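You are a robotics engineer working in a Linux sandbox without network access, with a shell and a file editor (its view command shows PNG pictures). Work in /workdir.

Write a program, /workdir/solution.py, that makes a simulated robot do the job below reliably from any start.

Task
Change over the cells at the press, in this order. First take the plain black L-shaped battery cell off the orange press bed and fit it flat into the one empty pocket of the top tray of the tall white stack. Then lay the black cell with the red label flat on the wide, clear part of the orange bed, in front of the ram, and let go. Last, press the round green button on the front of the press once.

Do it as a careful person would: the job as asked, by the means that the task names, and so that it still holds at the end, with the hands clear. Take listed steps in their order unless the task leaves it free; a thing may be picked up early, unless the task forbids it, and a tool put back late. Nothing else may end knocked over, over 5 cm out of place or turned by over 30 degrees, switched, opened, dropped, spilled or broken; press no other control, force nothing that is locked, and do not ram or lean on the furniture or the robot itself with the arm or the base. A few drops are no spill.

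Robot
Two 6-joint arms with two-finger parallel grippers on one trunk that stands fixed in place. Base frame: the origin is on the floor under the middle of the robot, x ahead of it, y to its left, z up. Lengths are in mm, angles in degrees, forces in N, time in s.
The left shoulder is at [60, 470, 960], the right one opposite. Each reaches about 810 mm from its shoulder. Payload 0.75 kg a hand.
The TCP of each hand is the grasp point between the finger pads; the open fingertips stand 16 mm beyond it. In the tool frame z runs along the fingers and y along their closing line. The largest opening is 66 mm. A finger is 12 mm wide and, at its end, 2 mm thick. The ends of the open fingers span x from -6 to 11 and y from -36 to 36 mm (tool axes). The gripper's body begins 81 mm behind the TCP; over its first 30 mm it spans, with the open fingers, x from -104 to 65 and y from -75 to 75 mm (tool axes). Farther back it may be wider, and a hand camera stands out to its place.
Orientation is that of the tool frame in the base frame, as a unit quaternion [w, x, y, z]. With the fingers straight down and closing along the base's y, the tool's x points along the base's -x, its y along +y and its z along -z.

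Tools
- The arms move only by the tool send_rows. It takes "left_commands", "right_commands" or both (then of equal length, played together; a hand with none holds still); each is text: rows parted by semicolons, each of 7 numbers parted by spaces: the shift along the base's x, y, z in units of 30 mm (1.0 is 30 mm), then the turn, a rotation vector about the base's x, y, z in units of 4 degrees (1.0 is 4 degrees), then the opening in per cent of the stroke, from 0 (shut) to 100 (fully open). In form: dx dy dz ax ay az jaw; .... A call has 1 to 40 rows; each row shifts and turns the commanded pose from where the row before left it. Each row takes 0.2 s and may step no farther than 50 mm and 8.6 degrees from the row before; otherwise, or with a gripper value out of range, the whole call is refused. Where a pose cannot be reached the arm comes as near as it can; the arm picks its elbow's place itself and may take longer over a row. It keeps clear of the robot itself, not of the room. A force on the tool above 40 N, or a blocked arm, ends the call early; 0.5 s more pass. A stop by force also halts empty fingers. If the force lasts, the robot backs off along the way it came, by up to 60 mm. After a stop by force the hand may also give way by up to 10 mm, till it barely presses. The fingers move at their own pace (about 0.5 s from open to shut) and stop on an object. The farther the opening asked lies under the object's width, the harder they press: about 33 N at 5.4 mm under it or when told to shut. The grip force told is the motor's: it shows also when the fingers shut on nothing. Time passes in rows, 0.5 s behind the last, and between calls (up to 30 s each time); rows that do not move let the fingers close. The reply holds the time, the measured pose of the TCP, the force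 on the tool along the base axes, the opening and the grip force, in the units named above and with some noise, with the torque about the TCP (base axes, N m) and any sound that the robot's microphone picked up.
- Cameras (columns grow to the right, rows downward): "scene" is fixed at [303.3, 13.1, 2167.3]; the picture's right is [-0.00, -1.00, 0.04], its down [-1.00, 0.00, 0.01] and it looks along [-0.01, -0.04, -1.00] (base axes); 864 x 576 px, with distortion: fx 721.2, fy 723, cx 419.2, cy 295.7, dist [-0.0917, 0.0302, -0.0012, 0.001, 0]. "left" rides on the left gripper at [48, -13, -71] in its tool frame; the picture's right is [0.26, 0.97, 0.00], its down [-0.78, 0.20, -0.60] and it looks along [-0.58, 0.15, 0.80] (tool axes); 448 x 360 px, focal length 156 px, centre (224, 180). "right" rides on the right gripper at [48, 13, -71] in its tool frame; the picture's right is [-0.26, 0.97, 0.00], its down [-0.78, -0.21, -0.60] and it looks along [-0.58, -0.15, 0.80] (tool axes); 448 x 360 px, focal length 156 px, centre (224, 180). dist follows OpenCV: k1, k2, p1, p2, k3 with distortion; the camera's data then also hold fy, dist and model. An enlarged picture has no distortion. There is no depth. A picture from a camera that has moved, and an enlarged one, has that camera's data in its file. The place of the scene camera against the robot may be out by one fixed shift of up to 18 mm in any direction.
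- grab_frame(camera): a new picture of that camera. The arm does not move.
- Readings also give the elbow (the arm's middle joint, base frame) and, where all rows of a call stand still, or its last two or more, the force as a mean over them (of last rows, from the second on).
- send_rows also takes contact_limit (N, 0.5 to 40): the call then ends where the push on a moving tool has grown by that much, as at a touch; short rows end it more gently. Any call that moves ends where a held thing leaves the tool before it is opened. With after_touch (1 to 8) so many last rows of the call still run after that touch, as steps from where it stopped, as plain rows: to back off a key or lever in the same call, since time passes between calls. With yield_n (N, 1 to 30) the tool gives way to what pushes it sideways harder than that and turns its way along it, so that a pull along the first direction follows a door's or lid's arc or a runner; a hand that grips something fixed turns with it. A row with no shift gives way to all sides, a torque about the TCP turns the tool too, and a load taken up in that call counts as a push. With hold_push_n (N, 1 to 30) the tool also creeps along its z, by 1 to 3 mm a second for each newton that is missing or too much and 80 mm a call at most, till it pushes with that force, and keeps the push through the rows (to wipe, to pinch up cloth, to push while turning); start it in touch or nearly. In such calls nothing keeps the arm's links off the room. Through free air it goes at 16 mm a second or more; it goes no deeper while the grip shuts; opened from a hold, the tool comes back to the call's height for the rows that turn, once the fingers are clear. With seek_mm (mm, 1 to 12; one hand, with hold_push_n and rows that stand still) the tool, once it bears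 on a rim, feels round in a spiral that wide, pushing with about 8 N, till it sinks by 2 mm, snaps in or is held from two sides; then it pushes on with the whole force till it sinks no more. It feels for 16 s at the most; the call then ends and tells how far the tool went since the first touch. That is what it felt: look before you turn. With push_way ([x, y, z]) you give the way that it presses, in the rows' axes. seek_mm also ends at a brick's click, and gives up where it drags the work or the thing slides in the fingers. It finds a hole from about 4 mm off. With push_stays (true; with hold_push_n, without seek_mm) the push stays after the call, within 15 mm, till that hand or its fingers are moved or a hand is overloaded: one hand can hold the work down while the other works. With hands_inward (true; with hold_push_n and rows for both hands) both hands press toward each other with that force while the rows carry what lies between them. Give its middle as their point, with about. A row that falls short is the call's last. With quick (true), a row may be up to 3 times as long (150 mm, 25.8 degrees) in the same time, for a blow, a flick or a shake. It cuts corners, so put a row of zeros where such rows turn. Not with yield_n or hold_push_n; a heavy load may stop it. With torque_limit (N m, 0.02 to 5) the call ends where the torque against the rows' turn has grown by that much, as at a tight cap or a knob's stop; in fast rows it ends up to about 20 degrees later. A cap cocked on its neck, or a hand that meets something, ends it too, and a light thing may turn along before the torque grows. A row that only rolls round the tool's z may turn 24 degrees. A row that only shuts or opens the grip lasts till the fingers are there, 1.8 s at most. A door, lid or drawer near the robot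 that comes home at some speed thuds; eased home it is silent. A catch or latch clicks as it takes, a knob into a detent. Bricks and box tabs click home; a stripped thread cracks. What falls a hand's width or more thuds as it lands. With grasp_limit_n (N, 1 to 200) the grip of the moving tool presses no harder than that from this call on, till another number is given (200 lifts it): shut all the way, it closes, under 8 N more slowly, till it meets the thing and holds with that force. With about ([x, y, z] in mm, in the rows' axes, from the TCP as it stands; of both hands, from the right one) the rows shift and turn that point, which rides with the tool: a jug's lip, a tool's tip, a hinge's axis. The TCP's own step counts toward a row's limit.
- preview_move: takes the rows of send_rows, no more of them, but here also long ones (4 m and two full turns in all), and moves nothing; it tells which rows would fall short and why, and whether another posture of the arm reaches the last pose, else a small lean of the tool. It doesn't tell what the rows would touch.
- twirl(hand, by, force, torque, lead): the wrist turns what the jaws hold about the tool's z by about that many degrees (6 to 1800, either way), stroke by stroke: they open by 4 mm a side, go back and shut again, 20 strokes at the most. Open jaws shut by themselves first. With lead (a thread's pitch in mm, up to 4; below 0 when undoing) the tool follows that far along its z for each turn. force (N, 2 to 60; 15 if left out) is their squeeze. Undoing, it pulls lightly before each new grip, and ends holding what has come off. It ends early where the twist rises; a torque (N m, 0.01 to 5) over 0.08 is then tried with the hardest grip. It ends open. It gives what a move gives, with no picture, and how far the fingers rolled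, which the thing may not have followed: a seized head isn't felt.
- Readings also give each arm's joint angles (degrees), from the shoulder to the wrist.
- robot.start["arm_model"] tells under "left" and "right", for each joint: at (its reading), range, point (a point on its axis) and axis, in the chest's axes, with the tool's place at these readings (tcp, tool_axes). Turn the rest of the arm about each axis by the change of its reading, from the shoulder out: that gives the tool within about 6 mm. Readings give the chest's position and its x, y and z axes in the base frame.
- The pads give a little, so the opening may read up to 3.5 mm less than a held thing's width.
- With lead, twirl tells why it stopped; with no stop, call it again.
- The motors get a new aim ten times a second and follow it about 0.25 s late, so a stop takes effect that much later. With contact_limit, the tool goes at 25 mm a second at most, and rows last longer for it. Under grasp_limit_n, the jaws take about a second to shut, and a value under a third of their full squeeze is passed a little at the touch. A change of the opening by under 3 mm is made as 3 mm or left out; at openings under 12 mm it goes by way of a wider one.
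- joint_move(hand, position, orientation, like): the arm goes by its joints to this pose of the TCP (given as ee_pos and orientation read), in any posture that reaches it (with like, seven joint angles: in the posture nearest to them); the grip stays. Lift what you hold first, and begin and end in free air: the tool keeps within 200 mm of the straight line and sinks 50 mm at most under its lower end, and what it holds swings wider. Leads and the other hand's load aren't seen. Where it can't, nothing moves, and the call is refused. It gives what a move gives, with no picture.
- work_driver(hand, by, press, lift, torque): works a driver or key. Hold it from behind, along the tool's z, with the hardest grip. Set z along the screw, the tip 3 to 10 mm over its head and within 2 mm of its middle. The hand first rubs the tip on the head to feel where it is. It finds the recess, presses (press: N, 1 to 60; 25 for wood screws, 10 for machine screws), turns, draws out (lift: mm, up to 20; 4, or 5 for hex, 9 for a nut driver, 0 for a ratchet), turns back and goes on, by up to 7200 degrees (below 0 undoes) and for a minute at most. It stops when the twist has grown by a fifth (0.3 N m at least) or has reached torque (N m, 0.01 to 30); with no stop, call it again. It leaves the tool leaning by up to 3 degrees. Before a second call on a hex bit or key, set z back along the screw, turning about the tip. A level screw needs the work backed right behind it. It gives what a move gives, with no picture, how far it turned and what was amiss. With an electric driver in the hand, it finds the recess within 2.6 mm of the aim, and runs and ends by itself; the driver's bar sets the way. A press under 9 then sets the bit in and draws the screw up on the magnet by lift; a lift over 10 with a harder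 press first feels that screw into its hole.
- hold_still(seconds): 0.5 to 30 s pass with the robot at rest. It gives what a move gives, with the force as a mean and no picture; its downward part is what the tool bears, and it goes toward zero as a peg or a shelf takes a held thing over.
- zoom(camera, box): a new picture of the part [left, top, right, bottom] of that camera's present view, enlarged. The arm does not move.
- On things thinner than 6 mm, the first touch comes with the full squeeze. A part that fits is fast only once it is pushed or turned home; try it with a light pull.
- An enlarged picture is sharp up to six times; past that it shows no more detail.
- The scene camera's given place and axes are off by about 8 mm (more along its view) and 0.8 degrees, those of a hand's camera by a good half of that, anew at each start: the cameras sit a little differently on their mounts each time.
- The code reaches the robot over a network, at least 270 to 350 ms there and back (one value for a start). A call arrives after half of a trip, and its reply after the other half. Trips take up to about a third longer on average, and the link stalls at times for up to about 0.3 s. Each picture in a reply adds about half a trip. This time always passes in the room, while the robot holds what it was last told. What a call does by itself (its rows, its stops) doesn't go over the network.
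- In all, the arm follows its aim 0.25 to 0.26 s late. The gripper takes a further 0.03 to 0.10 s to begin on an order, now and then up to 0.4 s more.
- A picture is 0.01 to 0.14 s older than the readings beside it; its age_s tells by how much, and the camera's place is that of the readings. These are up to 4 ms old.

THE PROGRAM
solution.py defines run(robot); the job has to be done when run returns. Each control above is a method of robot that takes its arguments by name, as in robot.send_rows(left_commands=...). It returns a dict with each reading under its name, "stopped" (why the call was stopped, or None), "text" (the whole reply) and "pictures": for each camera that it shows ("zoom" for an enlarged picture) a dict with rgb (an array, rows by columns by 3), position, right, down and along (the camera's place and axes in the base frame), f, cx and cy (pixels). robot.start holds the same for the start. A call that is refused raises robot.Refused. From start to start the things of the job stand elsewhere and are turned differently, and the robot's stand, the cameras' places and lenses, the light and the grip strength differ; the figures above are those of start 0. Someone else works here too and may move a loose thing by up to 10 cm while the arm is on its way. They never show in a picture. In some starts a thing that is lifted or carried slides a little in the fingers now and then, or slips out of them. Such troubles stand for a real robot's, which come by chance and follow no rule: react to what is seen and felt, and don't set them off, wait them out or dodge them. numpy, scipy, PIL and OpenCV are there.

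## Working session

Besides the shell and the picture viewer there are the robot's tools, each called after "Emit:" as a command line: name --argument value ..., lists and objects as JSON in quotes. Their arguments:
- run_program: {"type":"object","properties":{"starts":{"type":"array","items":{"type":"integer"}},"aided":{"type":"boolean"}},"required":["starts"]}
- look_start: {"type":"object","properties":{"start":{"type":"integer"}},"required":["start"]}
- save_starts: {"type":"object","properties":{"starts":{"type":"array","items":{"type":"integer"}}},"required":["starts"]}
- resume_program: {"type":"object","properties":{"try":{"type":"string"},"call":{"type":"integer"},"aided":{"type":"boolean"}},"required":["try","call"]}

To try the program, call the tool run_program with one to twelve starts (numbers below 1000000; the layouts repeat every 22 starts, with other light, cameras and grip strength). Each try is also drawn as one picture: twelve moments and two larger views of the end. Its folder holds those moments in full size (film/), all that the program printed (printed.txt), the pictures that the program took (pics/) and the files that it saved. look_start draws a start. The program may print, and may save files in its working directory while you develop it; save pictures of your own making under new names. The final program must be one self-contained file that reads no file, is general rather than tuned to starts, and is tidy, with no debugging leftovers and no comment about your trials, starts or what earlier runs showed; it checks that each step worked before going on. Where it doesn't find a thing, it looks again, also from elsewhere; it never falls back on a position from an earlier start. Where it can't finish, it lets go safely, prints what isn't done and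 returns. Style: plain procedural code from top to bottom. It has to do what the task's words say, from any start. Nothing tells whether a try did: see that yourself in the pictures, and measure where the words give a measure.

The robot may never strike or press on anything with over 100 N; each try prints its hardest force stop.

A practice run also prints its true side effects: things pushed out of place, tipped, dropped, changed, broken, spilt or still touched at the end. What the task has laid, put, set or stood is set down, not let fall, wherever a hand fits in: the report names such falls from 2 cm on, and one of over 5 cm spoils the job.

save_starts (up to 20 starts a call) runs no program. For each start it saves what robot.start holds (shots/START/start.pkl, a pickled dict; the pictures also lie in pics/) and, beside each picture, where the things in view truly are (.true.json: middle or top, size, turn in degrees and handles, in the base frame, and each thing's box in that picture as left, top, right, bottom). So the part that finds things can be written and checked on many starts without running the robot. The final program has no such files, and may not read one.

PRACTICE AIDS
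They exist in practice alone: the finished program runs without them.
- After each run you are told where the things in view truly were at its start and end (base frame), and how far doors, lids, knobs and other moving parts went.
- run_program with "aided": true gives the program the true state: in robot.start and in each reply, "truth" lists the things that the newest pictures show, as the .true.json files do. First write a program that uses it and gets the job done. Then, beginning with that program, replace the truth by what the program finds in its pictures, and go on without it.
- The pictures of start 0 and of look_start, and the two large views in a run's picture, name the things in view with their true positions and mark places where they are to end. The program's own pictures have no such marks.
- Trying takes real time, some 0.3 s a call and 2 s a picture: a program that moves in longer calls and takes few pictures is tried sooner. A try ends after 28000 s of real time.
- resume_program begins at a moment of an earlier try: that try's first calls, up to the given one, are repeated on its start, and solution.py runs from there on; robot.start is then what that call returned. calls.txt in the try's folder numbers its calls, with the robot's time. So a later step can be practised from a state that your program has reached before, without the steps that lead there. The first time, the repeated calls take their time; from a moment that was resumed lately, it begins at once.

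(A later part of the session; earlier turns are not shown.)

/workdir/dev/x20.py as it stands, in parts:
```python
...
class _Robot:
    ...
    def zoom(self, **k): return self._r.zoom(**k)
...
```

Emit:
run_program --starts '[39,43,55,92,96,118,137,141,142]' --aided true

```text
start 39: the program ran to its end; ended at 165 s after 64 calls; force stops 0; side effects: none; picture: runs/086_start39/film.png
truly, at the start (base frame, mm): battery cell middle [440.0, 56.0, 877.0], turned -153.0 degrees; top tray middle right pocket top [429.0, 251.0, 860.0], turned -89.0 degrees; red-flagged battery cell middle [390.0, -290.0, 762.0], turned -90.0 degrees; orange press bed top [425.0, 48.0, 875.0], turned -90.0 degrees; green press button middle [368.0, -60.0, 836.0], slid to -0.0 (shut 0.0, open 3.0); cell tabs middle [368.0, 219.0, 863.0], turned to 12.7 degrees (shut 0.0, open 20.0); battery cell middle [330.0, 249.0, 862.0], turned -89.0 degrees; cell tabs middle [429.0, 9.0, 878.0], turned to 18.0 degrees (shut 0.0, open 20.0); press ram middle [529.0, 0.0, 931.0], slid to 0.0 (shut 0.0, open 10.0); cell tray middle [426.0, 313.0, 861.0], turned -89.0 degrees; cell tabs middle [364.0, 343.0, 863.0], turned to 17.4 degrees (shut 0.0, open 20.0); cell tray middle [426.0, 313.0, 852.0], turned -89.0 degrees; battery cell middle [527.0, 253.0, 862.0], turned -89.0 degrees; cell tray middle [426.0, 313.0, 842.0], turned -89.0 degrees; cell tray middle [426.0, 313.0, 833.0], turned -89.0 degrees; battery cell middle [327.0, 373.0, 862.0], turned -88.0 degrees
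truly, at the end (base frame, mm): battery cell middle [428.0, 250.0, 862.0], turned -89.0 degrees; top tray middle right pocket top [429.0, 252.0, 860.0], turned -89.0 degrees; red-flagged battery cell middle [428.0, 43.0, 877.0], turned -92.0 degrees; orange press bed top [425.0, 48.0, 875.0], turned -90.0 degrees; green press button middle [368.0, -60.0, 836.0], slid to -0.0 (shut 0.0, open 3.0); battery cell middle [327.0, 373.0, 862.0], turned -88.0 degrees; battery cell middle [425.0, 376.0, 862.0], turned -88.0 degrees; cell tabs middle [364.0, 343.0, 863.0], turned to 17.4 degrees (shut 0.0, open 20.0); cell tabs middle [463.0, 346.0, 863.0], turned to 17.4 degrees (shut 0.0, open 20.0); cell tray middle [426.0, 313.0, 861.0], turned -89.0 degrees; cell tray middle [426.0, 313.0, 852.0], turned -89.0 degrees; battery cell middle [524.0, 378.0, 862.0], turned -89.0 degrees; cell tray middle [426.0, 313.0, 842.0], turned -89.0 degrees; cell tray middle [426.0, 313.0, 833.0], turned -89.0 degrees; cell tray middle [426.0, 313.0, 823.0], turned -89.0 degrees; cell tray middle [426.0, 313.0, 814.0], turned -89.0 degrees
truly, parts that move: green press button slides from 0 (shut) to 3 (open) mm: -0 at the start, -0 to -0 on the way, -0 at the end; cell tabs turns from 0 (shut) to 20 (open) degrees: 12.7 at the start, 12.7 to 12.7 on the way, 12.7 at the end; cell tabs turns from 0 (shut) to 20 (open) degrees: 18 at the start, 18 to 18 on the way, 18 at the end; press ram slides from 0 (shut) to 10 (open) mm: 0 at the start, 0 to 0 on the way, 0 at the end; cell tabs turns from 0 (shut) to 20 (open) degrees: 17.4 at the start, 17.4 to 17.4 on the way, 17.4 at the end; press power switch turns from -22 (shut) to 22 (open) degrees: 22 at the start, 22 to 22 on the way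, 22 at the end; cell tabs turns from 0 (shut) to 20 (open) degrees: 17.4 at the start, 17.4 to 17.4 on the way, 17.4 at the end; cell tabs turns from 0 (shut) to 20 (open) degrees: 17.4 at the start, 17.4 to 17.4 on the way, 17.4 at the end
   left rows 3 t 58.1 pos [429.7, 66.1, 891.1] w 34.8 F 33.0 
   left rows 7 t 60.3 pos [430.2, 65.0, 922.2] w 34.8 F 33.7 
   left rows 25 t 66.2 pos [412.7, 246.2, 922.1] w 34.8 F 32.6 
   left rows 7 t 69.0 pos [410.6, 246.4, 888.4] w 34.8 F 33.0 
   left rows 6 t 71.5 pos [411.8, 245.7, 889.4] w 34.8 F 32.5 
   left rows 6 t 74.2 pos [412.6, 245.9, 879.3] w 34.8 F 32.9 
   right rows 3 t 138.7 pos [379.6, -287.9, 781.4] w 34.8 F 32.7 
   right rows 7 t 140.9 pos [382.8, -287.6, 816.7] w 34.8 F 33.0 
   right rows 26 t 146.6 pos [417.8, 37.3, 921.3] w 0.0 F 26.1 stopped in row 23 (right hand): the held thing left the tool
LOST-CARRY [('bat', [428.0, 250.0, 862.0], -89.0, 0), ('red', [428.0, 43.0, 877.0], -92.0, 0)]

start 43: the program ran to its end; ended at 181 s after 73 calls; force stops 0; side effects: none; picture: runs/086_start43/film.png
truly, at the start (base frame, mm): battery cell middle [431.0, 41.0, 877.0], turned -159.0 degrees; top tray middle right pocket top [429.0, 251.0, 860.0], turned -89.0 degrees; red-flagged battery cell middle [390.0, -290.0, 762.0], turned -90.0 degrees; orange press bed top [425.0, 48.0, 875.0], turned -90.0 degrees; green press button middle [368.0, -60.0, 836.0], slid to -0.0 (shut 0.0, open 3.0); cell tabs middle [368.0, 219.0, 863.0], turned to 12.7 degrees (shut 0.0, open 20.0); battery cell middle [330.0, 249.0, 862.0], turned -89.0 degrees; cell tabs middle [416.0, -5.0, 878.0], turned to 18.0 degrees (shut 0.0, open 20.0); cell tabs middle [364.0, 343.0, 863.0], turned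 to 17.4 degrees (shut 0.0, open 20.0); cell tray middle [426.0, 313.0, 861.0], turned -89.0 degrees; cell tray middle [426.0, 313.0, 852.0], turned -89.0 degrees; battery cell middle [327.0, 372.0, 862.0], turned -89.0 degrees; cell tray middle [426.0, 313.0, 842.0], turned -89.0 degrees; press ram middle [529.0, 0.0, 931.0], slid to 0.0 (shut 0.0, open 10.0); battery cell middle [528.0, 253.0, 862.0], turned -89.0 degrees; cell tray middle [426.0, 313.0, 833.0], turned -89.0 degrees
truly, at the end (base frame, mm): battery cell middle [429.0, 252.0, 862.0], turned -88.0 degrees; top tray middle right pocket top [431.0, 251.0, 860.0], turned -88.0 degrees; red-flagged battery cell middle [425.0, 48.0, 877.0], turned -90.0 degrees; orange press bed top [425.0, 48.0, 875.0], turned -90.0 degrees; green press button middle [368.0, -60.0, 836.0], slid to -0.0 (shut 0.0, open 3.0); battery cell middle [328.0, 372.0, 862.0], turned -88.0 degrees; battery cell middle [427.0, 375.0, 862.0], turned -88.0 degrees; cell tabs middle [366.0, 343.0, 863.0], turned to 17.4 degrees (shut 0.0, open 20.0); cell tabs middle [465.0, 345.0, 863.0], turned to 17.4 degrees (shut 0.0, open 20.0); cell tray middle [428.0, 313.0, 861.0], turned -88.0 degrees; battery cell middle [525.0, 377.0, 862.0], turned -88.0 degrees; cell tray middle [428.0, 313.0, 852.0], turned -88.0 degrees; cell tray middle [427.0, 313.0, 842.0], turned -88.0 degrees; cell tray middle [426.0, 313.0, 833.0], turned -89.0 degrees; cell tray middle [426.0, 313.0, 823.0], turned -89.0 degrees; cell tray middle [426.0, 313.0, 814.0], turned -89.0 degrees
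truly, parts that move: green press button slides from 0 (shut) to 3 (open) mm: -0 at the start, -0 to -0 on the way, -0 at the end; cell tabs turns from 0 (shut) to 20 (open) degrees: 12.7 at the start, 12.7 to 12.7 on the way, 12.7 at the end; cell tabs turns from 0 (shut) to 20 (open) degrees: 18 at the start, 18 to 18 on the way, 18 at the end; cell tabs turns from 0 (shut) to 20 (open) degrees: 17.4 at the start, 17.4 to 17.4 on the way, 17.4 at the end; press ram slides from 0 (shut) to 10 (open) mm: 0 at the start, 0 to 0 on the way, 0 at the end; press power switch turns from -22 (shut) to 22 (open) degrees: 22 at the start, 22 to 22 on the way, 22 at the end; cell tabs turns from 0 (shut) to 20 (open) degrees: 17.4 at the start, 17.4 to 17.4 on the way, 17.4 at the end; cell tabs turns from 0 (shut) to 20 (open) degrees: 16.5 at the start, 16.5 to 16.5 on the way, 16.5 at the end
   left rows 3 t 62.5 pos [421.2, 50.7, 893.1] w 34.8 F 27.8 
   left rows 7 t 64.8 pos [422.0, 48.8, 929.3] w 34.8 F 28.5 
   left rows 26 t 71.0 pos [414.2, 245.7, 921.2] w 34.8 F 28.1 
   left rows 7 t 73.9 pos [414.4, 243.1, 887.3] w 34.8 F 27.8 
   left rows 6 t 76.6 pos [415.3, 245.0, 877.3] w 34.8 F 27.9 
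   right rows 3 t 144.2 pos [345.6, -299.1, 777.1] w 35.0 F 28.1 
   right rows 7 t 146.5 pos [349.4, -298.0, 811.2] w 34.8 F 28.1 
   right rows 27 t 152.8 pos [414.4, 44.9, 917.8] w 34.8 F 27.7 
   right rows 6 t 155.6 pos [411.5, 46.0, 899.9] w 34.8 F 27.8 
   right rows 6 t 158.2 pos [410.7, 48.2, 899.2] w 34.8 F 27.8 
   right rows 6 t 160.8 pos [411.4, 47.6, 899.3] w 34.8 F 28.1 
NOLOSS [('bat', [429.0, 252.0, 862.0], -88.0, 0), ('red', [425.0, 48.0, 877.0], -90.0, 0)]

start 55: the program ran to its end; ended at 177 s after 75 calls; force stops 1, the hardest at 40 N; side effects: none; picture: runs/086_start55/film.png
truly, at the start (base frame, mm): battery cell middle [415.0, 53.0, 877.0], turned -115.0 degrees; top tray middle right pocket top [429.0, 251.0, 860.0], turned -89.0 degrees; red-flagged battery cell middle [390.0, -290.0, 762.0], turned -90.0 degrees; orange press bed top [425.0, 48.0, 875.0], turned -90.0 degrees; green press button middle [368.0, -60.0, 836.0], slid to -0.0 (shut 0.0, open 3.0); cell tabs middle [368.0, 219.0, 863.0], turned to 12.7 degrees (shut 0.0, open 20.0); battery cell middle [330.0, 249.0, 862.0], turned -89.0 degrees; cell tabs middle [436.0, 9.0, 878.0], turned to 18.0 degrees (shut 0.0, open 20.0); press ram middle [529.0, 0.0, 931.0], slid to 0.0 (shut 0.0, open 10.0); press power switch middle [348.0, -70.0, 789.0], turned to 22.0 degrees (shut -22.0, open 22.0); cell tray middle [426.0, 313.0, 861.0], turned -89.0 degrees; cell tabs middle [364.0, 343.0, 863.0], turned to 17.4 degrees (shut 0.0, open 20.0); cell tray middle [426.0, 313.0, 852.0], turned -89.0 degrees; battery cell middle [528.0, 253.0, 862.0], turned -89.0 degrees; cell tray middle [426.0, 313.0, 842.0], turned -89.0 degrees; battery cell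 middle [327.0, 372.0, 862.0], turned -89.0 degrees
truly, at the end (base frame, mm): battery cell middle [428.0, 251.0, 862.0], turned -88.0 degrees; top tray middle right pocket top [430.0, 251.0, 860.0], turned -88.0 degrees; red-flagged battery cell middle [426.0, 44.0, 877.0], turned -90.0 degrees; orange press bed top [425.0, 48.0, 875.0], turned -90.0 degrees; green press button middle [368.0, -60.0, 836.0], slid to -0.0 (shut 0.0, open 3.0); battery cell middle [328.0, 372.0, 862.0], turned -88.0 degrees; battery cell middle [427.0, 375.0, 862.0], turned -88.0 degrees; cell tabs middle [366.0, 343.0, 863.0], turned to 17.4 degrees (shut 0.0, open 20.0); cell tabs middle [465.0, 345.0, 863.0], turned to 17.4 degrees (shut 0.0, open 20.0); cell tray middle [427.0, 313.0, 861.0], turned -88.0 degrees; battery cell middle [527.0, 378.0, 862.0], turned -88.0 degrees; cell tray middle [427.0, 313.0, 852.0], turned -89.0 degrees; cell tray middle [426.0, 313.0, 842.0], turned -89.0 degrees; cell tray middle [426.0, 313.0, 833.0], turned -89.0 degrees; cell tray middle [426.0, 313.0, 823.0], turned -89.0 degrees; cell tray middle [427.0, 313.0, 814.0], turned -88.0 degrees
truly, parts that move: green press button slides from 0 (shut) to 3 (open) mm: -0 at the start, -0 to -0 on the way, -0 at the end; cell tabs turns from 0 (shut) to 20 (open) degrees: 12.7 at the start, 12.7 to 12.7 on the way, 12.7 at the end; cell tabs turns from 0 (shut) to 20 (open) degrees: 18 at the start, 18 to 18 on the way, 18 at the end; press ram slides from 0 (shut) to 10 (open) mm: 0 at the start, 0 to 0 on the way, 0 at the end; press power switch turns from -22 (shut) to 22 (open) degrees: 22 at the start, 22 to 22 on the way, 22 at the end; cell tabs turns from 0 (shut) to 20 (open)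 degrees: 17.4 at the start, 17.4 to 17.4 on the way, 17.4 at the end; cell tabs turns from 0 (shut) to 20 (open) degrees: 17.4 at the start, 17.4 to 17.4 on the way, 17.4 at the end; cell tabs turns from 0 (shut) to 20 (open) degrees: 16.5 at the start, 16.5 to 16.5 on the way, 16.5 at the end
   left rows 3 t 67.9 pos [422.0, 62.2, 889.9] w 35.0 F 21.9 
   left rows 7 t 70.1 pos [423.7, 59.6, 927.4] w 35.0 F 21.7 
   left rows 20 t 75.0 pos [416.0, 244.0, 910.6] w 35.0 F 21.6 
   left rows 6 t 77.6 pos [413.6, 241.4, 888.1] w 35.0 F 22.0 
   left rows 6 t 80.2 pos [414.2, 242.1, 874.9] w 35.0 F 22.3 
   right rows 3 t 144.3 pos [375.3, -289.5, 776.6] w 35.0 F 22.1 
   right rows 7 t 146.5 pos [376.2, -287.4, 811.2] w 35.0 F 22.2 
   right rows 26 t 152.7 pos [417.7, 42.1, 914.9] w 35.0 F 22.2 
   right rows 6 t 155.2 pos [412.5, 39.6, 897.7] w 35.0 F 22.0 
   right rows 6 t 157.7 pos [413.0, 39.5, 889.6] w 35.0 F 22.2 
NOLOSS [('bat', [428.0, 251.0, 862.0], -88.0, 0), ('red', [426.0, 44.0, 877.0], -90.0, 0)]

start 92: the program ran to its end; ended at 165 s after 64 calls; force stops 0; side effects: cell spare doesn't lie flat; picture: runs/086_start92/film.png
truly, at the start (base frame, mm): battery cell middle [424.0, 65.0, 877.0], turned -49.0 degrees; top tray middle right pocket top [429.0, 251.0, 860.0], turned -89.0 degrees; red-flagged battery cell middle [390.0, -290.0, 762.0], turned -90.0 degrees; orange press bed top [425.0, 48.0, 875.0], turned -90.0 degrees; green press button middle [368.0, -60.0, 836.0], slid to -0.0 (shut 0.0, open 3.0); cell tabs middle [368.0, 219.0, 863.0], turned to 12.7 degrees (shut 0.0, open 20.0); battery cell middle [330.0, 249.0, 862.0], turned -89.0 degrees; cell tabs middle [472.0, 66.0, 878.0], turned to 18.0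 degrees (shut 0.0, open 20.0); cell tabs middle [364.0, 343.0, 863.0], turned to 17.4 degrees (shut 0.0, open 20.0); cell tray middle [426.0, 313.0, 861.0], turned -89.0 degrees; cell tray middle [426.0, 313.0, 852.0], turned -89.0 degrees; press ram middle [529.0, 0.0, 931.0], slid to 0.0 (shut 0.0, open 10.0); battery cell middle [327.0, 372.0, 862.0], turned -89.0 degrees; cell tray middle [426.0, 313.0, 842.0], turned -89.0 degrees; battery cell middle [528.0, 253.0, 862.0], turned -89.0 degrees; cell tray middle [426.0, 313.0, 833.0], turned -89.0 degrees
truly, at the end (base frame, mm): battery cell middle [428.0, 251.0, 862.0], turned -89.0 degrees; top tray middle right pocket top [430.0, 251.0, 860.0], turned -89.0 degrees; red-flagged battery cell middle [423.0, -12.0, 885.0], turned -93.0 degrees; orange press bed top [425.0, 48.0, 875.0], turned -90.0 degrees; green press button middle [368.0, -60.0, 836.0], slid to -0.0 (shut 0.0, open 3.0); battery cell middle [327.0, 372.0, 862.0], turned -89.0 degrees; battery cell middle [427.0, 375.0, 862.0], turned -88.0 degrees; cell tabs middle [365.0, 343.0, 863.0], turned to 17.4 degrees (shut 0.0, open 20.0); cell tabs middle [465.0, 345.0, 863.0], turned to 17.4 degrees (shut 0.0, open 20.0); cell tray middle [427.0, 313.0, 861.0], turned -89.0 degrees; battery cell middle [525.0, 377.0, 862.0], turned -89.0 degrees; cell tray middle [427.0, 313.0, 852.0], turned -88.0 degrees; cell tray middle [426.0, 313.0, 842.0], turned -89.0 degrees; cell tray middle [426.0, 313.0, 833.0], turned -89.0 degrees; cell tray middle [426.0, 313.0, 823.0], turned -89.0 degrees; cell tray middle [426.0, 313.0, 814.0], turned -89.0 degrees
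truly, parts that move: green press button slides from 0 (shut) to 3 (open) mm: -0 at the start, -0 to -0 on the way, -0 at the end; cell tabs turns from 0 (shut) to 20 (open) degrees: 12.7 at the start, 12.7 to 12.7 on the way, 12.7 at the end; cell tabs turns from 0 (shut) to 20 (open) degrees: 18 at the start, 18 to 18 on the way, 18 at the end; cell tabs turns from 0 (shut) to 20 (open) degrees: 17.4 at the start, 17.4 to 17.4 on the way, 17.4 at the end; press ram slides from 0 (shut) to 10 (open) mm: 0 at the start, 0 to 0 on the way, 0 at the end; press power switch turns from -22 (shut) to 22 (open) degrees: 22 at the start, 22 to 22 on the way, 22 at the end; cell tabs turns from 0 (shut) to 20 (open) degrees: 17.4 at the start, 17.4 to 17.4 on the way, 17.4 at the end; cell tabs turns from 0 (shut) to 20 (open) degrees: 16.5 at the start, 16.5 to 16.5 on the way, 16.5 at the end
   left rows 3 t 56.8 pos [414.0, 57.8, 892.5] w 35.0 F 26.2 
   left rows 7 t 59.0 pos [415.0, 56.5, 925.1] w 35.0 F 25.9 
   left rows 21 t 64.2 pos [413.5, 254.0, 917.9] w 35.0 F 26.1 
   left rows 7 t 67.1 pos [413.9, 250.3, 891.2] w 35.0 F 26.3 
   left rows 6 t 69.8 pos [414.5, 252.0, 889.2] w 35.0 F 26.0 
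   left rows 6 t 72.5 pos [415.3, 252.4, 878.4] w 35.0 F 26.4 
   right rows 3 t 139.1 pos [380.4, -292.9, 780.0] w 35.0 F 25.9 
   right rows 7 t 141.3 pos [381.8, -292.2, 815.9] w 35.0 F 25.5 
   right rows 26 t 146.7 pos [415.7, 34.3, 916.9] w 0.0 F 20.1 stopped in row 20 (right hand): the held thing left the tool
LOST-CARRY [('bat', [428.0, 251.0, 862.0], -89.0, 0), ('red', [423.0, -12.0, 885.0], -93.0, 10)]

start 96: the program ran to its end; ended at 186 s after 76 calls; force stops 0; side effects: none; picture: runs/086_start96/film.png
truly, at the start (base frame, mm): battery cell middle [435.0, 43.0, 877.0], turned 144.0 degrees; top tray middle right pocket top [429.0, 251.0, 860.0], turned -89.0 degrees; red-flagged battery cell middle [390.0, -290.0, 762.0], turned -90.0 degrees; orange press bed top [425.0, 48.0, 875.0], turned -90.0 degrees; green press button middle [368.0, -60.0, 836.0], slid to -0.0 (shut 0.0, open 3.0); cell tabs middle [388.0, 31.0, 878.0], turned to 18.0 degrees (shut 0.0, open 20.0); cell tabs middle [368.0, 219.0, 863.0], turned to 12.7 degrees (shut 0.0, open 20.0); battery cell middle [330.0, 249.0, 862.0], turned -89.0 degrees; press ram middle [529.0, 0.0, 931.0], slid to 0.0 (shut 0.0, open 10.0); cell tray middle [426.0, 313.0, 861.0], turned -89.0 degrees; battery cell middle [528.0, 253.0, 862.0], turned -89.0 degrees; cell tabs middle [364.0, 343.0, 863.0], turned to 17.4 degrees (shut 0.0, open 20.0); cell tray middle [426.0, 313.0, 852.0], turned -89.0 degrees; cell tray middle [426.0, 313.0, 842.0], turned -89.0 degrees; cell tray middle [426.0, 313.0, 833.0], turned -89.0 degrees; battery cell middle [327.0, 372.0, 862.0], turned -89.0 degrees
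truly, at the end (base frame, mm): battery cell middle [429.0, 249.0, 862.0], turned -88.0 degrees; top tray middle right pocket top [430.0, 251.0, 860.0], turned -89.0 degrees; red-flagged battery cell middle [425.0, 45.0, 877.0], turned -90.0 degrees; orange press bed top [425.0, 48.0, 875.0], turned -90.0 degrees; green press button middle [368.0, -60.0, 836.0], slid to -0.0 (shut 0.0, open 3.0); battery cell middle [327.0, 372.0, 862.0], turned -88.0 degrees; battery cell middle [426.0, 375.0, 862.0], turned -88.0 degrees; cell tabs middle [365.0, 342.0, 863.0], turned to 17.3 degrees (shut 0.0, open 20.0); cell tabs middle [464.0, 345.0, 863.0], turned to 17.3 degrees (shut 0.0, open 20.0); cell tray middle [427.0, 313.0, 861.0], turned -89.0 degrees; battery cell middle [525.0, 377.0, 862.0], turned -89.0 degrees; cell tray middle [426.0, 312.0, 852.0], turned -89.0 degrees; cell tray middle [426.0, 313.0, 842.0], turned -89.0 degrees; cell tray middle [426.0, 312.0, 833.0], turned -89.0 degrees; cell tray middle [426.0, 313.0, 823.0], turned -89.0 degrees; cell tray middle [426.0, 313.0, 814.0], turned -89.0 degrees
truly, parts that move: green press button slides from 0 (shut) to 3 (open) mm: -0 at the start, -0 to -0 on the way, -0 at the end; cell tabs turns from 0 (shut) to 20 (open) degrees: 18 at the start, 18 to 18 on the way, 18 at the end; cell tabs turns from 0 (shut) to 20 (open) degrees: 12.7 at the start, 12.7 to 12.7 on the way, 12.7 at the end; press ram slides from 0 (shut) to 10 (open) mm: 0 at the start, 0 to 0 on the way, 0 at the end; cell tabs turns from 0 (shut) to 20 (open) degrees: 17.4 at the start, 17.4 to 17.4 on the way, 17.4 at the end; press power switch turns from -22 (shut) to 22 (open) degrees: 22 at the start, 22 to 22 on the way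, 22 at the end; cell tabs turns from 0 (shut) to 20 (open) degrees: 17.4 at the start, 17.3 to 17.4 on the way, 17.3 at the end; caliper thumb wheel turns from 0 (shut) to 360 (open) degrees: 38.2 at the start, 38.2 to 38.2 on the way, 38.2 at the end
   left rows 3 t 59.0 pos [440.5, 52.2, 893.5] w 34.8 F 33.3 
   left rows 7 t 61.3 pos [441.6, 50.7, 926.1] w 34.8 F 32.6 
   left rows 34 t 69.1 pos [418.1, 249.3, 921.4] w 34.8 F 32.9 
   left rows 7 t 72.0 pos [415.7, 245.8, 892.1] w 34.8 F 33.1 
   left rows 6 t 74.7 pos [417.4, 244.0, 893.0] w 34.8 F 33.8 
   left rows 6 t 77.5 pos [418.1, 244.2, 883.8] w 34.8 F 32.8 
   left rows 6 t 80.3 pos [417.3, 245.8, 892.6] w 34.8 F 32.7 
   left rows 6 t 83.0 pos [418.5, 244.4, 883.5] w 34.8 F 32.6 
   left rows 6 t 85.8 pos [419.0, 243.2, 884.0] w 34.8 F 33.0 
   right rows 3 t 152.6 pos [381.6, -292.3, 780.2] w 34.8 F 33.1 
   right rows 7 t 154.9 pos [381.5, -292.9, 814.8] w 34.8 F 32.7 
   right rows 26 t 161.0 pos [418.0, 42.0, 917.8] w 34.7 F 33.0 
   right rows 6 t 163.8 pos [414.7, 42.3, 899.4] w 34.7 F 32.2 
   right rows 6 t 166.5 pos [415.2, 40.6, 895.0] w 34.7 F 32.7 
NOLOSS [('bat', [429.0, 249.0, 862.0], -88.0, 0), ('red', [425.0, 45.0, 877.0], -90.0, 0)]

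start 118: the program ran to its end; ended at 174 s after 70 calls; force stops 0; side effects: none; picture: runs/086_start118/film.png
truly, at the start (base frame, mm): battery cell middle [435.0, 43.0, 877.0], turned 144.0 degrees; top tray middle right pocket top [429.0, 251.0, 860.0], turned -89.0 degrees; red-flagged battery cell middle [390.0, -290.0, 762.0], turned -90.0 degrees; orange press bed top [425.0, 48.0, 875.0], turned -90.0 degrees; green press button middle [368.0, -60.0, 836.0], slid to -0.0 (shut 0.0, open 3.0); cell tabs middle [368.0, 219.0, 863.0], turned to 12.7 degrees (shut 0.0, open 20.0); cell tabs middle [388.0, 31.0, 878.0], turned to 18.0 degrees (shut 0.0, open 20.0); battery cell middle [330.0, 249.0, 862.0], turned -89.0 degrees; press ram middle [529.0, 0.0, 931.0], slid to 0.0 (shut 0.0, open 10.0); cell tray middle [426.0, 313.0, 861.0], turned -89.0 degrees; cell tabs middle [364.0, 343.0, 863.0], turned to 17.4 degrees (shut 0.0, open 20.0); cell tray middle [426.0, 313.0, 852.0], turned -89.0 degrees; cell tray middle [426.0, 313.0, 842.0], turned -89.0 degrees; battery cell middle [528.0, 253.0, 862.0], turned -89.0 degrees; battery cell middle [327.0, 372.0, 862.0], turned -89.0 degrees; cell tray middle [426.0, 313.0, 833.0], turned -89.0 degrees
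truly, at the end (base frame, mm): battery cell middle [429.0, 250.0, 862.0], turned -89.0 degrees; top tray middle right pocket top [429.0, 251.0, 860.0], turned -89.0 degrees; red-flagged battery cell middle [424.0, 46.0, 877.0], turned -90.0 degrees; orange press bed top [425.0, 48.0, 875.0], turned -90.0 degrees; green press button middle [368.0, -60.0, 836.0], slid to -0.0 (shut 0.0, open 3.0); battery cell middle [327.0, 373.0, 862.0], turned -89.0 degrees; battery cell middle [426.0, 375.0, 862.0], turned -88.0 degrees; cell tabs middle [365.0, 343.0, 863.0], turned to 17.4 degrees (shut 0.0, open 20.0); cell tabs middle [464.0, 346.0, 863.0], turned to 17.4 degrees (shut 0.0, open 20.0); cell tray middle [427.0, 313.0, 861.0], turned -89.0 degrees; cell tray middle [426.0, 313.0, 852.0], turned -89.0 degrees; battery cell middle [525.0, 377.0, 862.0], turned -89.0 degrees; cell tray middle [426.0, 313.0, 842.0], turned -89.0 degrees; cell tray middle [426.0, 313.0, 833.0], turned -89.0 degrees; cell tray middle [426.0, 313.0, 823.0], turned -89.0 degrees; cell tray middle [426.0, 313.0, 814.0], turned -89.0 degrees
truly, parts that move: green press button slides from 0 (shut) to 3 (open) mm: -0 at the start, -0 to -0 on the way, -0 at the end; cell tabs turns from 0 (shut) to 20 (open) degrees: 12.7 at the start, 12.7 to 12.7 on the way, 12.7 at the end; cell tabs turns from 0 (shut) to 20 (open) degrees: 18 at the start, 18 to 18 on the way, 18 at the end; press ram slides from 0 (shut) to 10 (open) mm: 0 at the start, 0 to 0 on the way, 0 at the end; cell tabs turns from 0 (shut) to 20 (open) degrees: 17.4 at the start, 17.4 to 17.4 on the way, 17.4 at the end; press power switch turns from -22 (shut) to 22 (open) degrees: 22 at the start, 22 to 22 on the way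, 22 at the end; cell tabs turns from 0 (shut) to 20 (open) degrees: 17.4 at the start, 17.4 to 17.4 on the way, 17.4 at the end; cell tabs turns from 0 (shut) to 20 (open) degrees: 16.5 at the start, 16.5 to 16.5 on the way, 16.5 at the end
   left rows 3 t 57.3 pos [440.0, 53.3, 893.4] w 34.8 F 30.8 
   left rows 7 t 59.7 pos [441.5, 51.6, 925.9] w 34.8 F 30.6 
   left rows 34 t 67.5 pos [419.7, 249.1, 922.0] w 34.8 F 31.1 
   left rows 7 t 70.3 pos [414.9, 244.2, 893.7] w 34.8 F 30.9 
   left rows 6 t 72.9 pos [417.4, 246.2, 892.2] w 34.8 F 30.9 
   left rows 6 t 75.6 pos [418.4, 246.0, 882.6] w 34.8 F 31.1 
   right rows 3 t 140.3 pos [381.4, -295.3, 780.0] w 35.0 F 31.1 
   right rows 7 t 142.5 pos [383.0, -294.8, 814.7] w 35.0 F 30.5 
   right rows 26 t 148.7 pos [422.1, 37.7, 917.4] w 34.8 F 30.7 
   right rows 6 t 151.3 pos [413.3, 40.1, 902.0] w 34.8 F 30.5 
   right rows 6 t 153.9 pos [413.9, 39.1, 897.6] w 34.8 F 30.4 
NOLOSS [('bat', [429.0, 250.0, 862.0], -89.0, 0), ('red', [424.0, 46.0, 877.0], -90.0, 0)]

start 137: the program ran to its end; ended at 196 s after 86 calls; force stops 0; side effects: none; picture: runs/086_start137/film.png
truly, at the start (base frame, mm): battery cell middle [431.0, 56.0, 877.0], turned -85.0 degrees; top tray middle right pocket top [429.0, 251.0, 860.0], turned -89.0 degrees; red-flagged battery cell middle [391.0, -263.0, 762.0], turned -179.0 degrees; orange press bed top [425.0, 48.0, 875.0], turned -90.0 degrees; green press button middle [368.0, -60.0, 836.0], slid to -0.0 (shut 0.0, open 3.0); cell tabs middle [368.0, 219.0, 863.0], turned to 12.7 degrees (shut 0.0, open 20.0); battery cell middle [330.0, 249.0, 862.0], turned -89.0 degrees; press power switch middle [348.0, -70.0, 789.0], turned to 22.0 degrees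 (shut -22.0, open 22.0); cell tabs middle [471.0, 29.0, 878.0], turned to 18.0 degrees (shut 0.0, open 20.0); press ram middle [529.0, 0.0, 931.0], slid to 0.0 (shut 0.0, open 10.0); cell tabs middle [364.0, 343.0, 863.0], turned to 17.4 degrees (shut 0.0, open 20.0); cell tray middle [426.0, 313.0, 861.0], turned -89.0 degrees; battery cell middle [327.0, 373.0, 862.0], turned -88.0 degrees; cell tray middle [426.0, 313.0, 852.0], turned -89.0 degrees; cell tray middle [426.0, 313.0, 842.0], turned -89.0 degrees; battery cell middle [527.0, 253.0, 862.0], turned -89.0 degrees
truly, at the end (base frame, mm): battery cell middle [428.0, 250.0, 862.0], turned -89.0 degrees; top tray middle right pocket top [429.0, 251.0, 860.0], turned -89.0 degrees; red-flagged battery cell middle [425.0, 47.0, 877.0], turned -90.0 degrees; orange press bed top [425.0, 48.0, 875.0], turned -90.0 degrees; green press button middle [368.0, -60.0, 836.0], slid to -0.0 (shut 0.0, open 3.0); battery cell middle [326.0, 373.0, 862.0], turned -88.0 degrees; battery cell middle [425.0, 375.0, 862.0], turned -88.0 degrees; cell tabs middle [364.0, 343.0, 863.0], turned to 17.3 degrees (shut 0.0, open 20.0); cell tabs middle [463.0, 345.0, 863.0], turned to 17.3 degrees (shut 0.0, open 20.0); battery cell middle [524.0, 377.0, 862.0], turned -88.0 degrees; cell tray middle [427.0, 313.0, 861.0], turned -89.0 degrees; cell tray middle [427.0, 312.0, 852.0], turned -88.0 degrees; cell tray middle [426.0, 313.0, 842.0], turned -89.0 degrees; cell tray middle [426.0, 312.0, 833.0], turned -89.0 degrees; digital caliper middle [393.0, -389.0, 763.0], turned -167.0 degrees; cell tray middle [426.0, 313.0, 823.0], turned -89.0 degrees
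truly, parts that move: green press button slides from 0 (shut) to 3 (open) mm: -0 at the start, -0 to -0 on the way, -0 at the end; cell tabs turns from 0 (shut) to 20 (open) degrees: 12.7 at the start, 12.7 to 12.7 on the way, 12.7 at the end; press power switch turns from -22 (shut) to 22 (open) degrees: 22 at the start, 22 to 22 on the way, 22 at the end; cell tabs turns from 0 (shut) to 20 (open) degrees: 18 at the start, 18 to 18 on the way, 18 at the end; press ram slides from 0 (shut) to 10 (open) mm: 0 at the start, 0 to 0 on the way, 0 at the end; cell tabs turns from 0 (shut) to 20 (open) degrees: 17.4 at the start, 17.3 to 17.4 on the way, 17.3 at the end; cell tabs turns from 0 (shut) to 20 (open) degrees: 17.4 at the start, 17.3 to 17.4 on the way, 17.3 at the end; cell tabs turns from 0 (shut) to 20 (open) degrees: 16.5 at the start, 16.5 to 16.5 on the way, 16.5 at the end
   left rows 3 t 59.1 pos [412.8, 59.1, 895.5] w 35.0 F 32.9 
   left rows 7 t 61.4 pos [413.8, 57.7, 927.8] w 35.0 F 33.1 
   left rows 16 t 65.5 pos [413.9, 252.4, 922.7] w 35.0 F 33.1 
   left rows 7 t 68.3 pos [413.4, 254.4, 891.1] w 35.0 F 32.5 
   left rows 6 t 71.0 pos [415.4, 256.5, 891.8] w 35.0 F 32.9 
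   left rows 6 t 73.6 pos [414.7, 253.9, 882.8] w 35.0 F 32.7 
   left rows 6 t 76.3 pos [415.7, 252.9, 892.7] w 35.0 F 32.9 
   left rows 6 t 79.0 pos [413.4, 253.2, 891.5] w 35.0 F 32.0 
   left rows 6 t 81.6 pos [414.4, 254.8, 879.6] w 35.0 F 32.7 
   right rows 3 t 152.5 pos [391.5, -255.3, 778.3] w 35.0 F 32.5 
   right rows 7 t 154.7 pos [392.4, -251.8, 814.6] w 35.0 F 31.8 
   right rows 37 t 163.0 pos [415.9, 48.3, 917.7] w 34.6 F 33.2 
   right rows 6 t 165.7 pos [413.9, 44.1, 904.2] w 34.6 F 32.3 
   right rows 6 t 168.4 pos [413.8, 46.3, 903.3] w 34.6 F 32.2 
   right rows 6 t 171.1 pos [412.9, 46.1, 901.4] w 34.6 F 32.5 
   right rows 6 t 173.8 pos [413.4, 46.6, 900.7] w 34.6 F 32.7 
   right rows 6 t 176.4 pos [413.0, 46.4, 900.6] w 34.6 F 32.4 
NOLOSS [('bat', [428.0, 250.0, 862.0], -89.0, 0), ('red', [425.0, 47.0, 877.0], -90.0, 0)]

start 141: the program ran to its end; ended at 175 s after 70 calls; force stops 0; side effects: none; picture: runs/086_start141/film.png
truly, at the start (base frame, mm): battery cell middle [447.0, 58.0, 877.0], turned -135.0 degrees; top tray middle right pocket top [429.0, 251.0, 860.0], turned -89.0 degrees; red-flagged battery cell middle [390.0, -290.0, 762.0], turned -90.0 degrees; orange press bed top [425.0, 48.0, 875.0], turned -90.0 degrees; green press button middle [368.0, -60.0, 836.0], slid to -0.0 (shut 0.0, open 3.0); cell tabs middle [451.0, 10.0, 878.0], turned to 18.0 degrees (shut 0.0, open 20.0); press power switch middle [348.0, -70.0, 789.0], turned to 22.0 degrees (shut -22.0, open 22.0); press ram middle [529.0, 0.0, 931.0], slid to 0.0 (shut 0.0, open 10.0); digital caliper middle [393.0, -390.0, 763.0], turned -167.0 degrees; caliper slider middle [483.0, -386.0, 769.0], slid to 4.0 (shut 0.0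, open 190.0); battery cell middle [327.0, 372.0, 862.0], turned -89.0 degrees; battery cell middle [426.0, 375.0, 862.0], turned -88.0 degrees; cell tabs middle [368.0, 219.0, 863.0], turned to 12.7 degrees (shut 0.0, open 20.0); cell tabs middle [364.0, 343.0, 863.0], turned to 17.4 degrees (shut 0.0, open 20.0); battery cell middle [330.0, 249.0, 862.0], turned -89.0 degrees; cell tabs middle [463.0, 345.0, 863.0], turned to 17.4 degrees (shut 0.0, open 20.0)
truly, at the end (base frame, mm): battery cell middle [427.0, 250.0, 862.0], turned -89.0 degrees; top tray middle right pocket top [429.0, 250.0, 860.0], turned -89.0 degrees; red-flagged battery cell middle [426.0, 46.0, 877.0], turned -90.0 degrees; orange press bed top [425.0, 48.0, 875.0], turned -90.0 degrees; green press button middle [368.0, -60.0, 836.0], slid to -0.0 (shut 0.0, open 3.0); battery cell middle [327.0, 373.0, 862.0], turned -89.0 degrees; battery cell middle [426.0, 375.0, 862.0], turned -89.0 degrees; cell tabs middle [365.0, 343.0, 863.0], turned to 17.4 degrees (shut 0.0, open 20.0); cell tabs middle [464.0, 345.0, 863.0], turned to 17.4 degrees (shut 0.0, open 20.0); cell tray middle [427.0, 312.0, 861.0], turned -89.0 degrees; battery cell middle [525.0, 376.0, 862.0], turned -89.0 degrees; cell tray middle [427.0, 312.0, 852.0], turned -88.0 degrees; cell tray middle [426.0, 313.0, 842.0], turned -89.0 degrees; cell tray middle [426.0, 313.0, 833.0], turned -89.0 degrees; digital caliper middle [393.0, -390.0, 763.0], turned -167.0 degrees; cell tray middle [426.0, 313.0, 823.0], turned -89.0 degrees
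truly, parts that move: green press button slides from 0 (shut) to 3 (open) mm: -0 at the start, -0 to -0 on the way, -0 at the end; cell tabs turns from 0 (shut) to 20 (open) degrees: 18 at the start, 18 to 18 on the way, 18 at the end; press power switch turns from -22 (shut) to 22 (open) degrees: 22 at the start, 22 to 22 on the way, 22 at the end; press ram slides from 0 (shut) to 10 (open) mm: 0 at the start, 0 to 0 on the way, 0 at the end; caliper slider slides from 0 (shut) to 190 (open) mm: 4 at the start, 4 to 4 on the way, 4 at the end; cell tabs turns from 0 (shut) to 20 (open) degrees: 12.7 at the start, 12.7 to 12.7 on the way, 12.7 at the end; cell tabs turns from 0 (shut) to 20 (open) degrees: 17.4 at the start, 17.4 to 17.4 on the way, 17.4 at the end; cell tabs turns from 0 (shut) to 20 (open) degrees: 17.4 at the start, 17.4 to 17.4 on the way, 17.4 at the end
   left rows 3 t 58.9 pos [429.6, 78.9, 891.4] w 34.7 F 20.9 
   left rows 7 t 61.1 pos [431.9, 76.9, 927.1] w 34.7 F 21.0 
   left rows 21 t 66.3 pos [414.3, 249.2, 920.9] w 34.7 F 20.9 
   left rows 7 t 69.2 pos [409.8, 249.6, 891.1] w 34.7 F 21.1 
   left rows 6 t 71.9 pos [412.2, 251.3, 889.7] w 34.7 F 20.4 
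   left rows 6 t 74.7 pos [410.2, 251.2, 878.8] w 34.7 F 20.8 
   right rows 3 t 141.1 pos [380.8, -297.1, 779.8] w 35.1 F 21.6 
   right rows 7 t 143.4 pos [384.0, -296.8, 814.7] w 35.1 F 21.3 
   right rows 26 t 149.6 pos [411.3, 45.3, 920.5] w 35.1 F 21.2 
   right rows 6 t 152.3 pos [410.9, 45.2, 905.4] w 35.1 F 20.8 
   right rows 6 t 155.1 pos [412.5, 45.7, 902.6] w 35.1 F 21.0 
NOLOSS [('bat', [427.0, 250.0, 862.0], -89.0, 0), ('red', [426.0, 46.0, 877.0], -90.0, 0)]

start 142: the program ran to its end; ended at 87 s after 31 calls; force stops 0; side effects: none; picture: runs/086_start142/film.png
truly, at the start (base frame, mm): battery cell middle [417.0, 66.0, 877.0], turned -16.0 degrees; top tray middle right pocket top [429.0, 251.0, 860.0], turned -89.0 degrees; red-flagged battery cell middle [390.0, -290.0, 762.0], turned -90.0 degrees; orange press bed top [425.0, 48.0, 875.0], turned -90.0 degrees; green press button middle [368.0, -60.0, 836.0], slid to -0.0 (shut 0.0, open 3.0); cell tabs middle [457.0, 93.0, 878.0], turned to 18.0 degrees (shut 0.0, open 20.0); cell tabs middle [368.0, 219.0, 863.0], turned to 12.7 degrees (shut 0.0, open 20.0); battery cell middle [330.0, 249.0, 862.0], turned -89.0 degrees; press ram middle [529.0, 0.0, 931.0], slid to 0.0 (shut 0.0, open 10.0); press power switch middle [348.0, -70.0, 789.0], turned to 22.0 degrees (shut -22.0, open 22.0); battery cell middle [528.0, 253.0, 862.0], turned -89.0 degrees; cell tray middle [426.0, 313.0, 861.0], turned -89.0 degrees; cell tray middle [426.0, 313.0, 852.0], turned -89.0 degrees; cell tabs middle [364.0, 343.0, 863.0], turned to 17.4 degrees (shut 0.0, open 20.0); cell tray middle [426.0, 313.0, 842.0], turned -89.0 degrees; cell tabs middle [565.0, 223.0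, 863.0], turned to 16.5 degrees (shut 0.0, open 20.0)
truly, at the end (base frame, mm): battery cell middle [419.0, 65.0, 877.0], turned -16.0 degrees; top tray middle right pocket top [429.0, 251.0, 860.0], turned -89.0 degrees; red-flagged battery cell middle [390.0, -290.0, 762.0], turned -90.0 degrees; orange press bed top [425.0, 48.0, 875.0], turned -90.0 degrees; battery cell middle [327.0, 372.0, 862.0], turned -89.0 degrees; battery cell middle [426.0, 375.0, 862.0], turned -88.0 degrees; cell tabs middle [364.0, 343.0, 863.0], turned to 17.4 degrees (shut 0.0, open 20.0); cell tabs middle [463.0, 345.0, 863.0], turned to 17.4 degrees (shut 0.0, open 20.0); cell tray middle [426.0, 313.0, 861.0], turned -89.0 degrees; cell tray middle [426.0, 313.0, 852.0], turned -89.0 degrees; battery cell middle [525.0, 377.0, 862.0], turned -89.0 degrees; cell tray middle [426.0, 313.0, 842.0], turned -89.0 degrees; cell tray middle [426.0, 313.0, 833.0], turned -89.0 degrees; cell tray middle [426.0, 313.0, 823.0], turned -89.0 degrees; cell tray middle [426.0, 313.0, 814.0], turned -89.0 degrees; battery cell middle [330.0, 249.0, 862.0], turned -89.0 degrees
truly, parts that move: green press button slides from 0 (shut) to 3 (open) mm: -0 at the start, -0 to -0 on the way, -0 at the end; cell tabs turns from 0 (shut) to 20 (open) degrees: 18 at the start, 18 to 18 on the way, 18 at the end; cell tabs turns from 0 (shut) to 20 (open) degrees: 12.7 at the start, 12.7 to 12.7 on the way, 12.7 at the end; press ram slides from 0 (shut) to 10 (open) mm: 0 at the start, 0 to 0 on the way, 0 at the end; press power switch turns from -22 (shut) to 22 (open) degrees: 22 at the start, 22 to 22 on the way, 22 at the end; cell tabs turns from 0 (shut) to 20 (open) degrees: 17.4 at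 the start, 17.4 to 17.4 on the way, 17.4 at the end; cell tabs turns from 0 (shut) to 20 (open) degrees: 16.5 at the start, 16.5 to 16.5 on the way, 16.5 at the end; cell tabs turns from 0 (shut) to 20 (open) degrees: 17.4 at the start, 17.4 to 17.4 on the way, 17.4 at the end
   left rows 3 t 59.7 pos [405.2, 47.0, 892.5] w 34.8 F 32.9 
   left rows 7 t 61.8 pos [406.3, 45.2, 927.6] w 0.0 F 24.4 stopped in row 6 (left hand): the held thing left the tool; 
LOST-LIFT from [415.  84. 875.] [('bat', [419.0, 65.0, 877.0], -16.0, 0), ('red', [390.0, -290.0, 762.0], -90.0, 0)]
```

```bash
cd /workdir; cp dev/final_081.py solution.py; diff runs/084_start137/solution.py dev/final_081.py | head -40; wc -l runs/084_start137/solution.py; cat runs/084_start137/calls.txt | tail -5; cat dev/replay.py | head -50
```

```text
0a1,1049
> """Cell changeover at the press.
> 
> The left hand moves the plain cell from the press bed into the empty tray pocket, the right
> hand lays the red-label cell on the bed and then presses the green button once.
> 
> The scene camera finds the things roughly. The arms' readings are some degrees off, so each
> hand then measures its own place by fitting known outlines in its camera's pictures.
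> Poses are 4 x 4 matrices; lengths are in mm and angles in degrees.
> """
> import cv2
> import numpy as np
> from numpy.linalg import inv, norm
> from scipy.optimize import least_squares
> from scipy.spatial.transform import Rotation
> 
> # Heights of the surfaces that a cell can lie on, and the area in which things are sought.
> LEVEL = {"bed": 875.0, "tray": 860.0, "bench": 760.0}
> WORK_MIDDLE = [420.0, 0.0]
> WORK_REACH = 520.0
> 
> # A cell, seen from above in its own frame: x along the long arm, the tabs toward +y.
> CELL = np.array([[10.4, 28.7], [10.4, 5.6], [-49, 5.6], [-49, -30.5], [49, -30.5], [49, 28.7]])
> CELL_RIMS = (1.9, 3.5)
> CELL_HULL = np.array([[x, y, z] for x, y in [(-49, -31), (49, -31), (49, 44), (11, 44), (-49, 6)]
>                       for z in (0, 5)])
> LABEL = np.array([[x, y, 4] for x in range(-28, -1, 2) for y in range(-19, -6, 2)])
> BARE_FACE = LABEL + [42, 0, 0]
> SHORT_ARM = LABEL + [45, 30, 0]
> GRIP_POINT = np.array([0.0, -12.5, 1.5])
> GRIP_WIDTH = 36.0
> 
> # The tray's pockets about its middle, turned like the cells in them.
> POCKETS = np.array([[x, y, 0.0] for x in (-62, 62) for y in (-99, 0, 99)])
> STACK_BOX = ([-132, -165, -100], [132, 165, 7])
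> 
> # The press, in a frame on the middle of its bed's top, x toward the ram.
> BED = np.array([[-68, -117], [68, -117], [68, 117], [-68, 117], [-68, -117]])
> BED_THICK = 10.0
> CLEAR_SPOT = np.array([0.0, 48.0, 0.0])
4 runs/084_start137/solution.py
23 60.2 s send_rows
24 61.8 s send_rows
25 64.1 s send_rows
26 67.5 s send_rows
27 67.9 s zoom
# replays a logged run through the present solution.py (as long as the calls agree in kind)
import sys,pickle,glob,os
sys.path.insert(0,'/workdir/dev')
from util import *
import numpy as np
class End(BaseException):pass
class Replay:
    replay=True
    class Refused(Exception):pass
    def __init__(s,run,upto=9999):
        s.start,s.log=pickle.load(open(sorted(glob.glob(f'/workdir/runs/{run.rstrip(chr(47))}*/log.pkl'))[0],'rb'));s.k=0;s.upto=upto
    def __getattr__(s,n):
        def f(**k):
            if s.k>=min(s.upto,len(s.log)) or s.log[s.k][0]!=n:raise End()
            s.k+=1;return s.log[s.k-1][2]
        return f
def replay(run,upto=9999,own=True):
    G={'__name__':'sol'};src=sorted(glob.glob(f'/workdir/runs/{run}*/solution.py'))[0] if own else '/workdir/solution.py'
    exec(compile(open(src).read(),src,'exec'),G)
    try:G['run'](Replay(run,upto))
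    except End:pass
    return G
def overlay(G,calls,s=2):
    ims=[]
    for c in calls:
        fs=[f for f in G['_FITS'] if f[0]==c]
        if not fs: ims.append(G['_LOG'][c-1][2]['pictures']['zoom']['rgb']);continue
        p=fs[0][1];im=cv2.resize(p['rgb'],None,fx=s,fy=s,interpolation=cv2.INTER_CUBIC)
        best={}
        for f in fs:
            k=len(f[2][0])
            if k not in best or f[4][2]>=best[k][4][2]:best[k]=f
        for _,q,e,guess,out in best.values():
            for fr,col in((guess,(255,255,0)),(out[0],(0,255,0))):
                f=np.linalg.inv(q['eye'])@fr;low,high,ways,o=e
                facing=np.sum((np.linalg.inv(f)[:3,3]-high)*o,axis=1)>0
                P=G['apply'](f,np.where(facing[:,None],low,high));pl=G['pixels'](q,P);u=(pl+.5)*s-.5
                cl=G['sample'](q['clear'],pl[None],outside=0.)[0]
                for a,z,v in zip(u,P[:,2],cl):
                    if z>10 and abs(a).max()<5000 and v>.99:cv2.circle(im,(int(round(a[0]*16)),int(round(a[1]*16))),16 if col[0]==0 else 8,col,-1,cv2.LINE_AA,4)
        ims.append(im)
    return ims
if __name__=='__main__':
    run,cols,W=sys.argv[1],int(sys.argv[2]),int(sys.argv[3]);calls=[int(a) for a in sys.argv[4:]]
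    G=replay(run,max(calls)+1)
    grid(overlay(G,calls),cols,W,'/workdir/v/a.png',calls)
```

```bash
cd /workdir; cat > solution.py <<'EOF'
def run(robot):
    print(robot.start["text"])
    for c in ("left",):
        r = robot.zoom(camera=c, box=[0, 0, 448, 360])
    print([t for t in r["truth"] if t["name"] == "battery cell"][:2])
EOF
```

```text
(no output)
```

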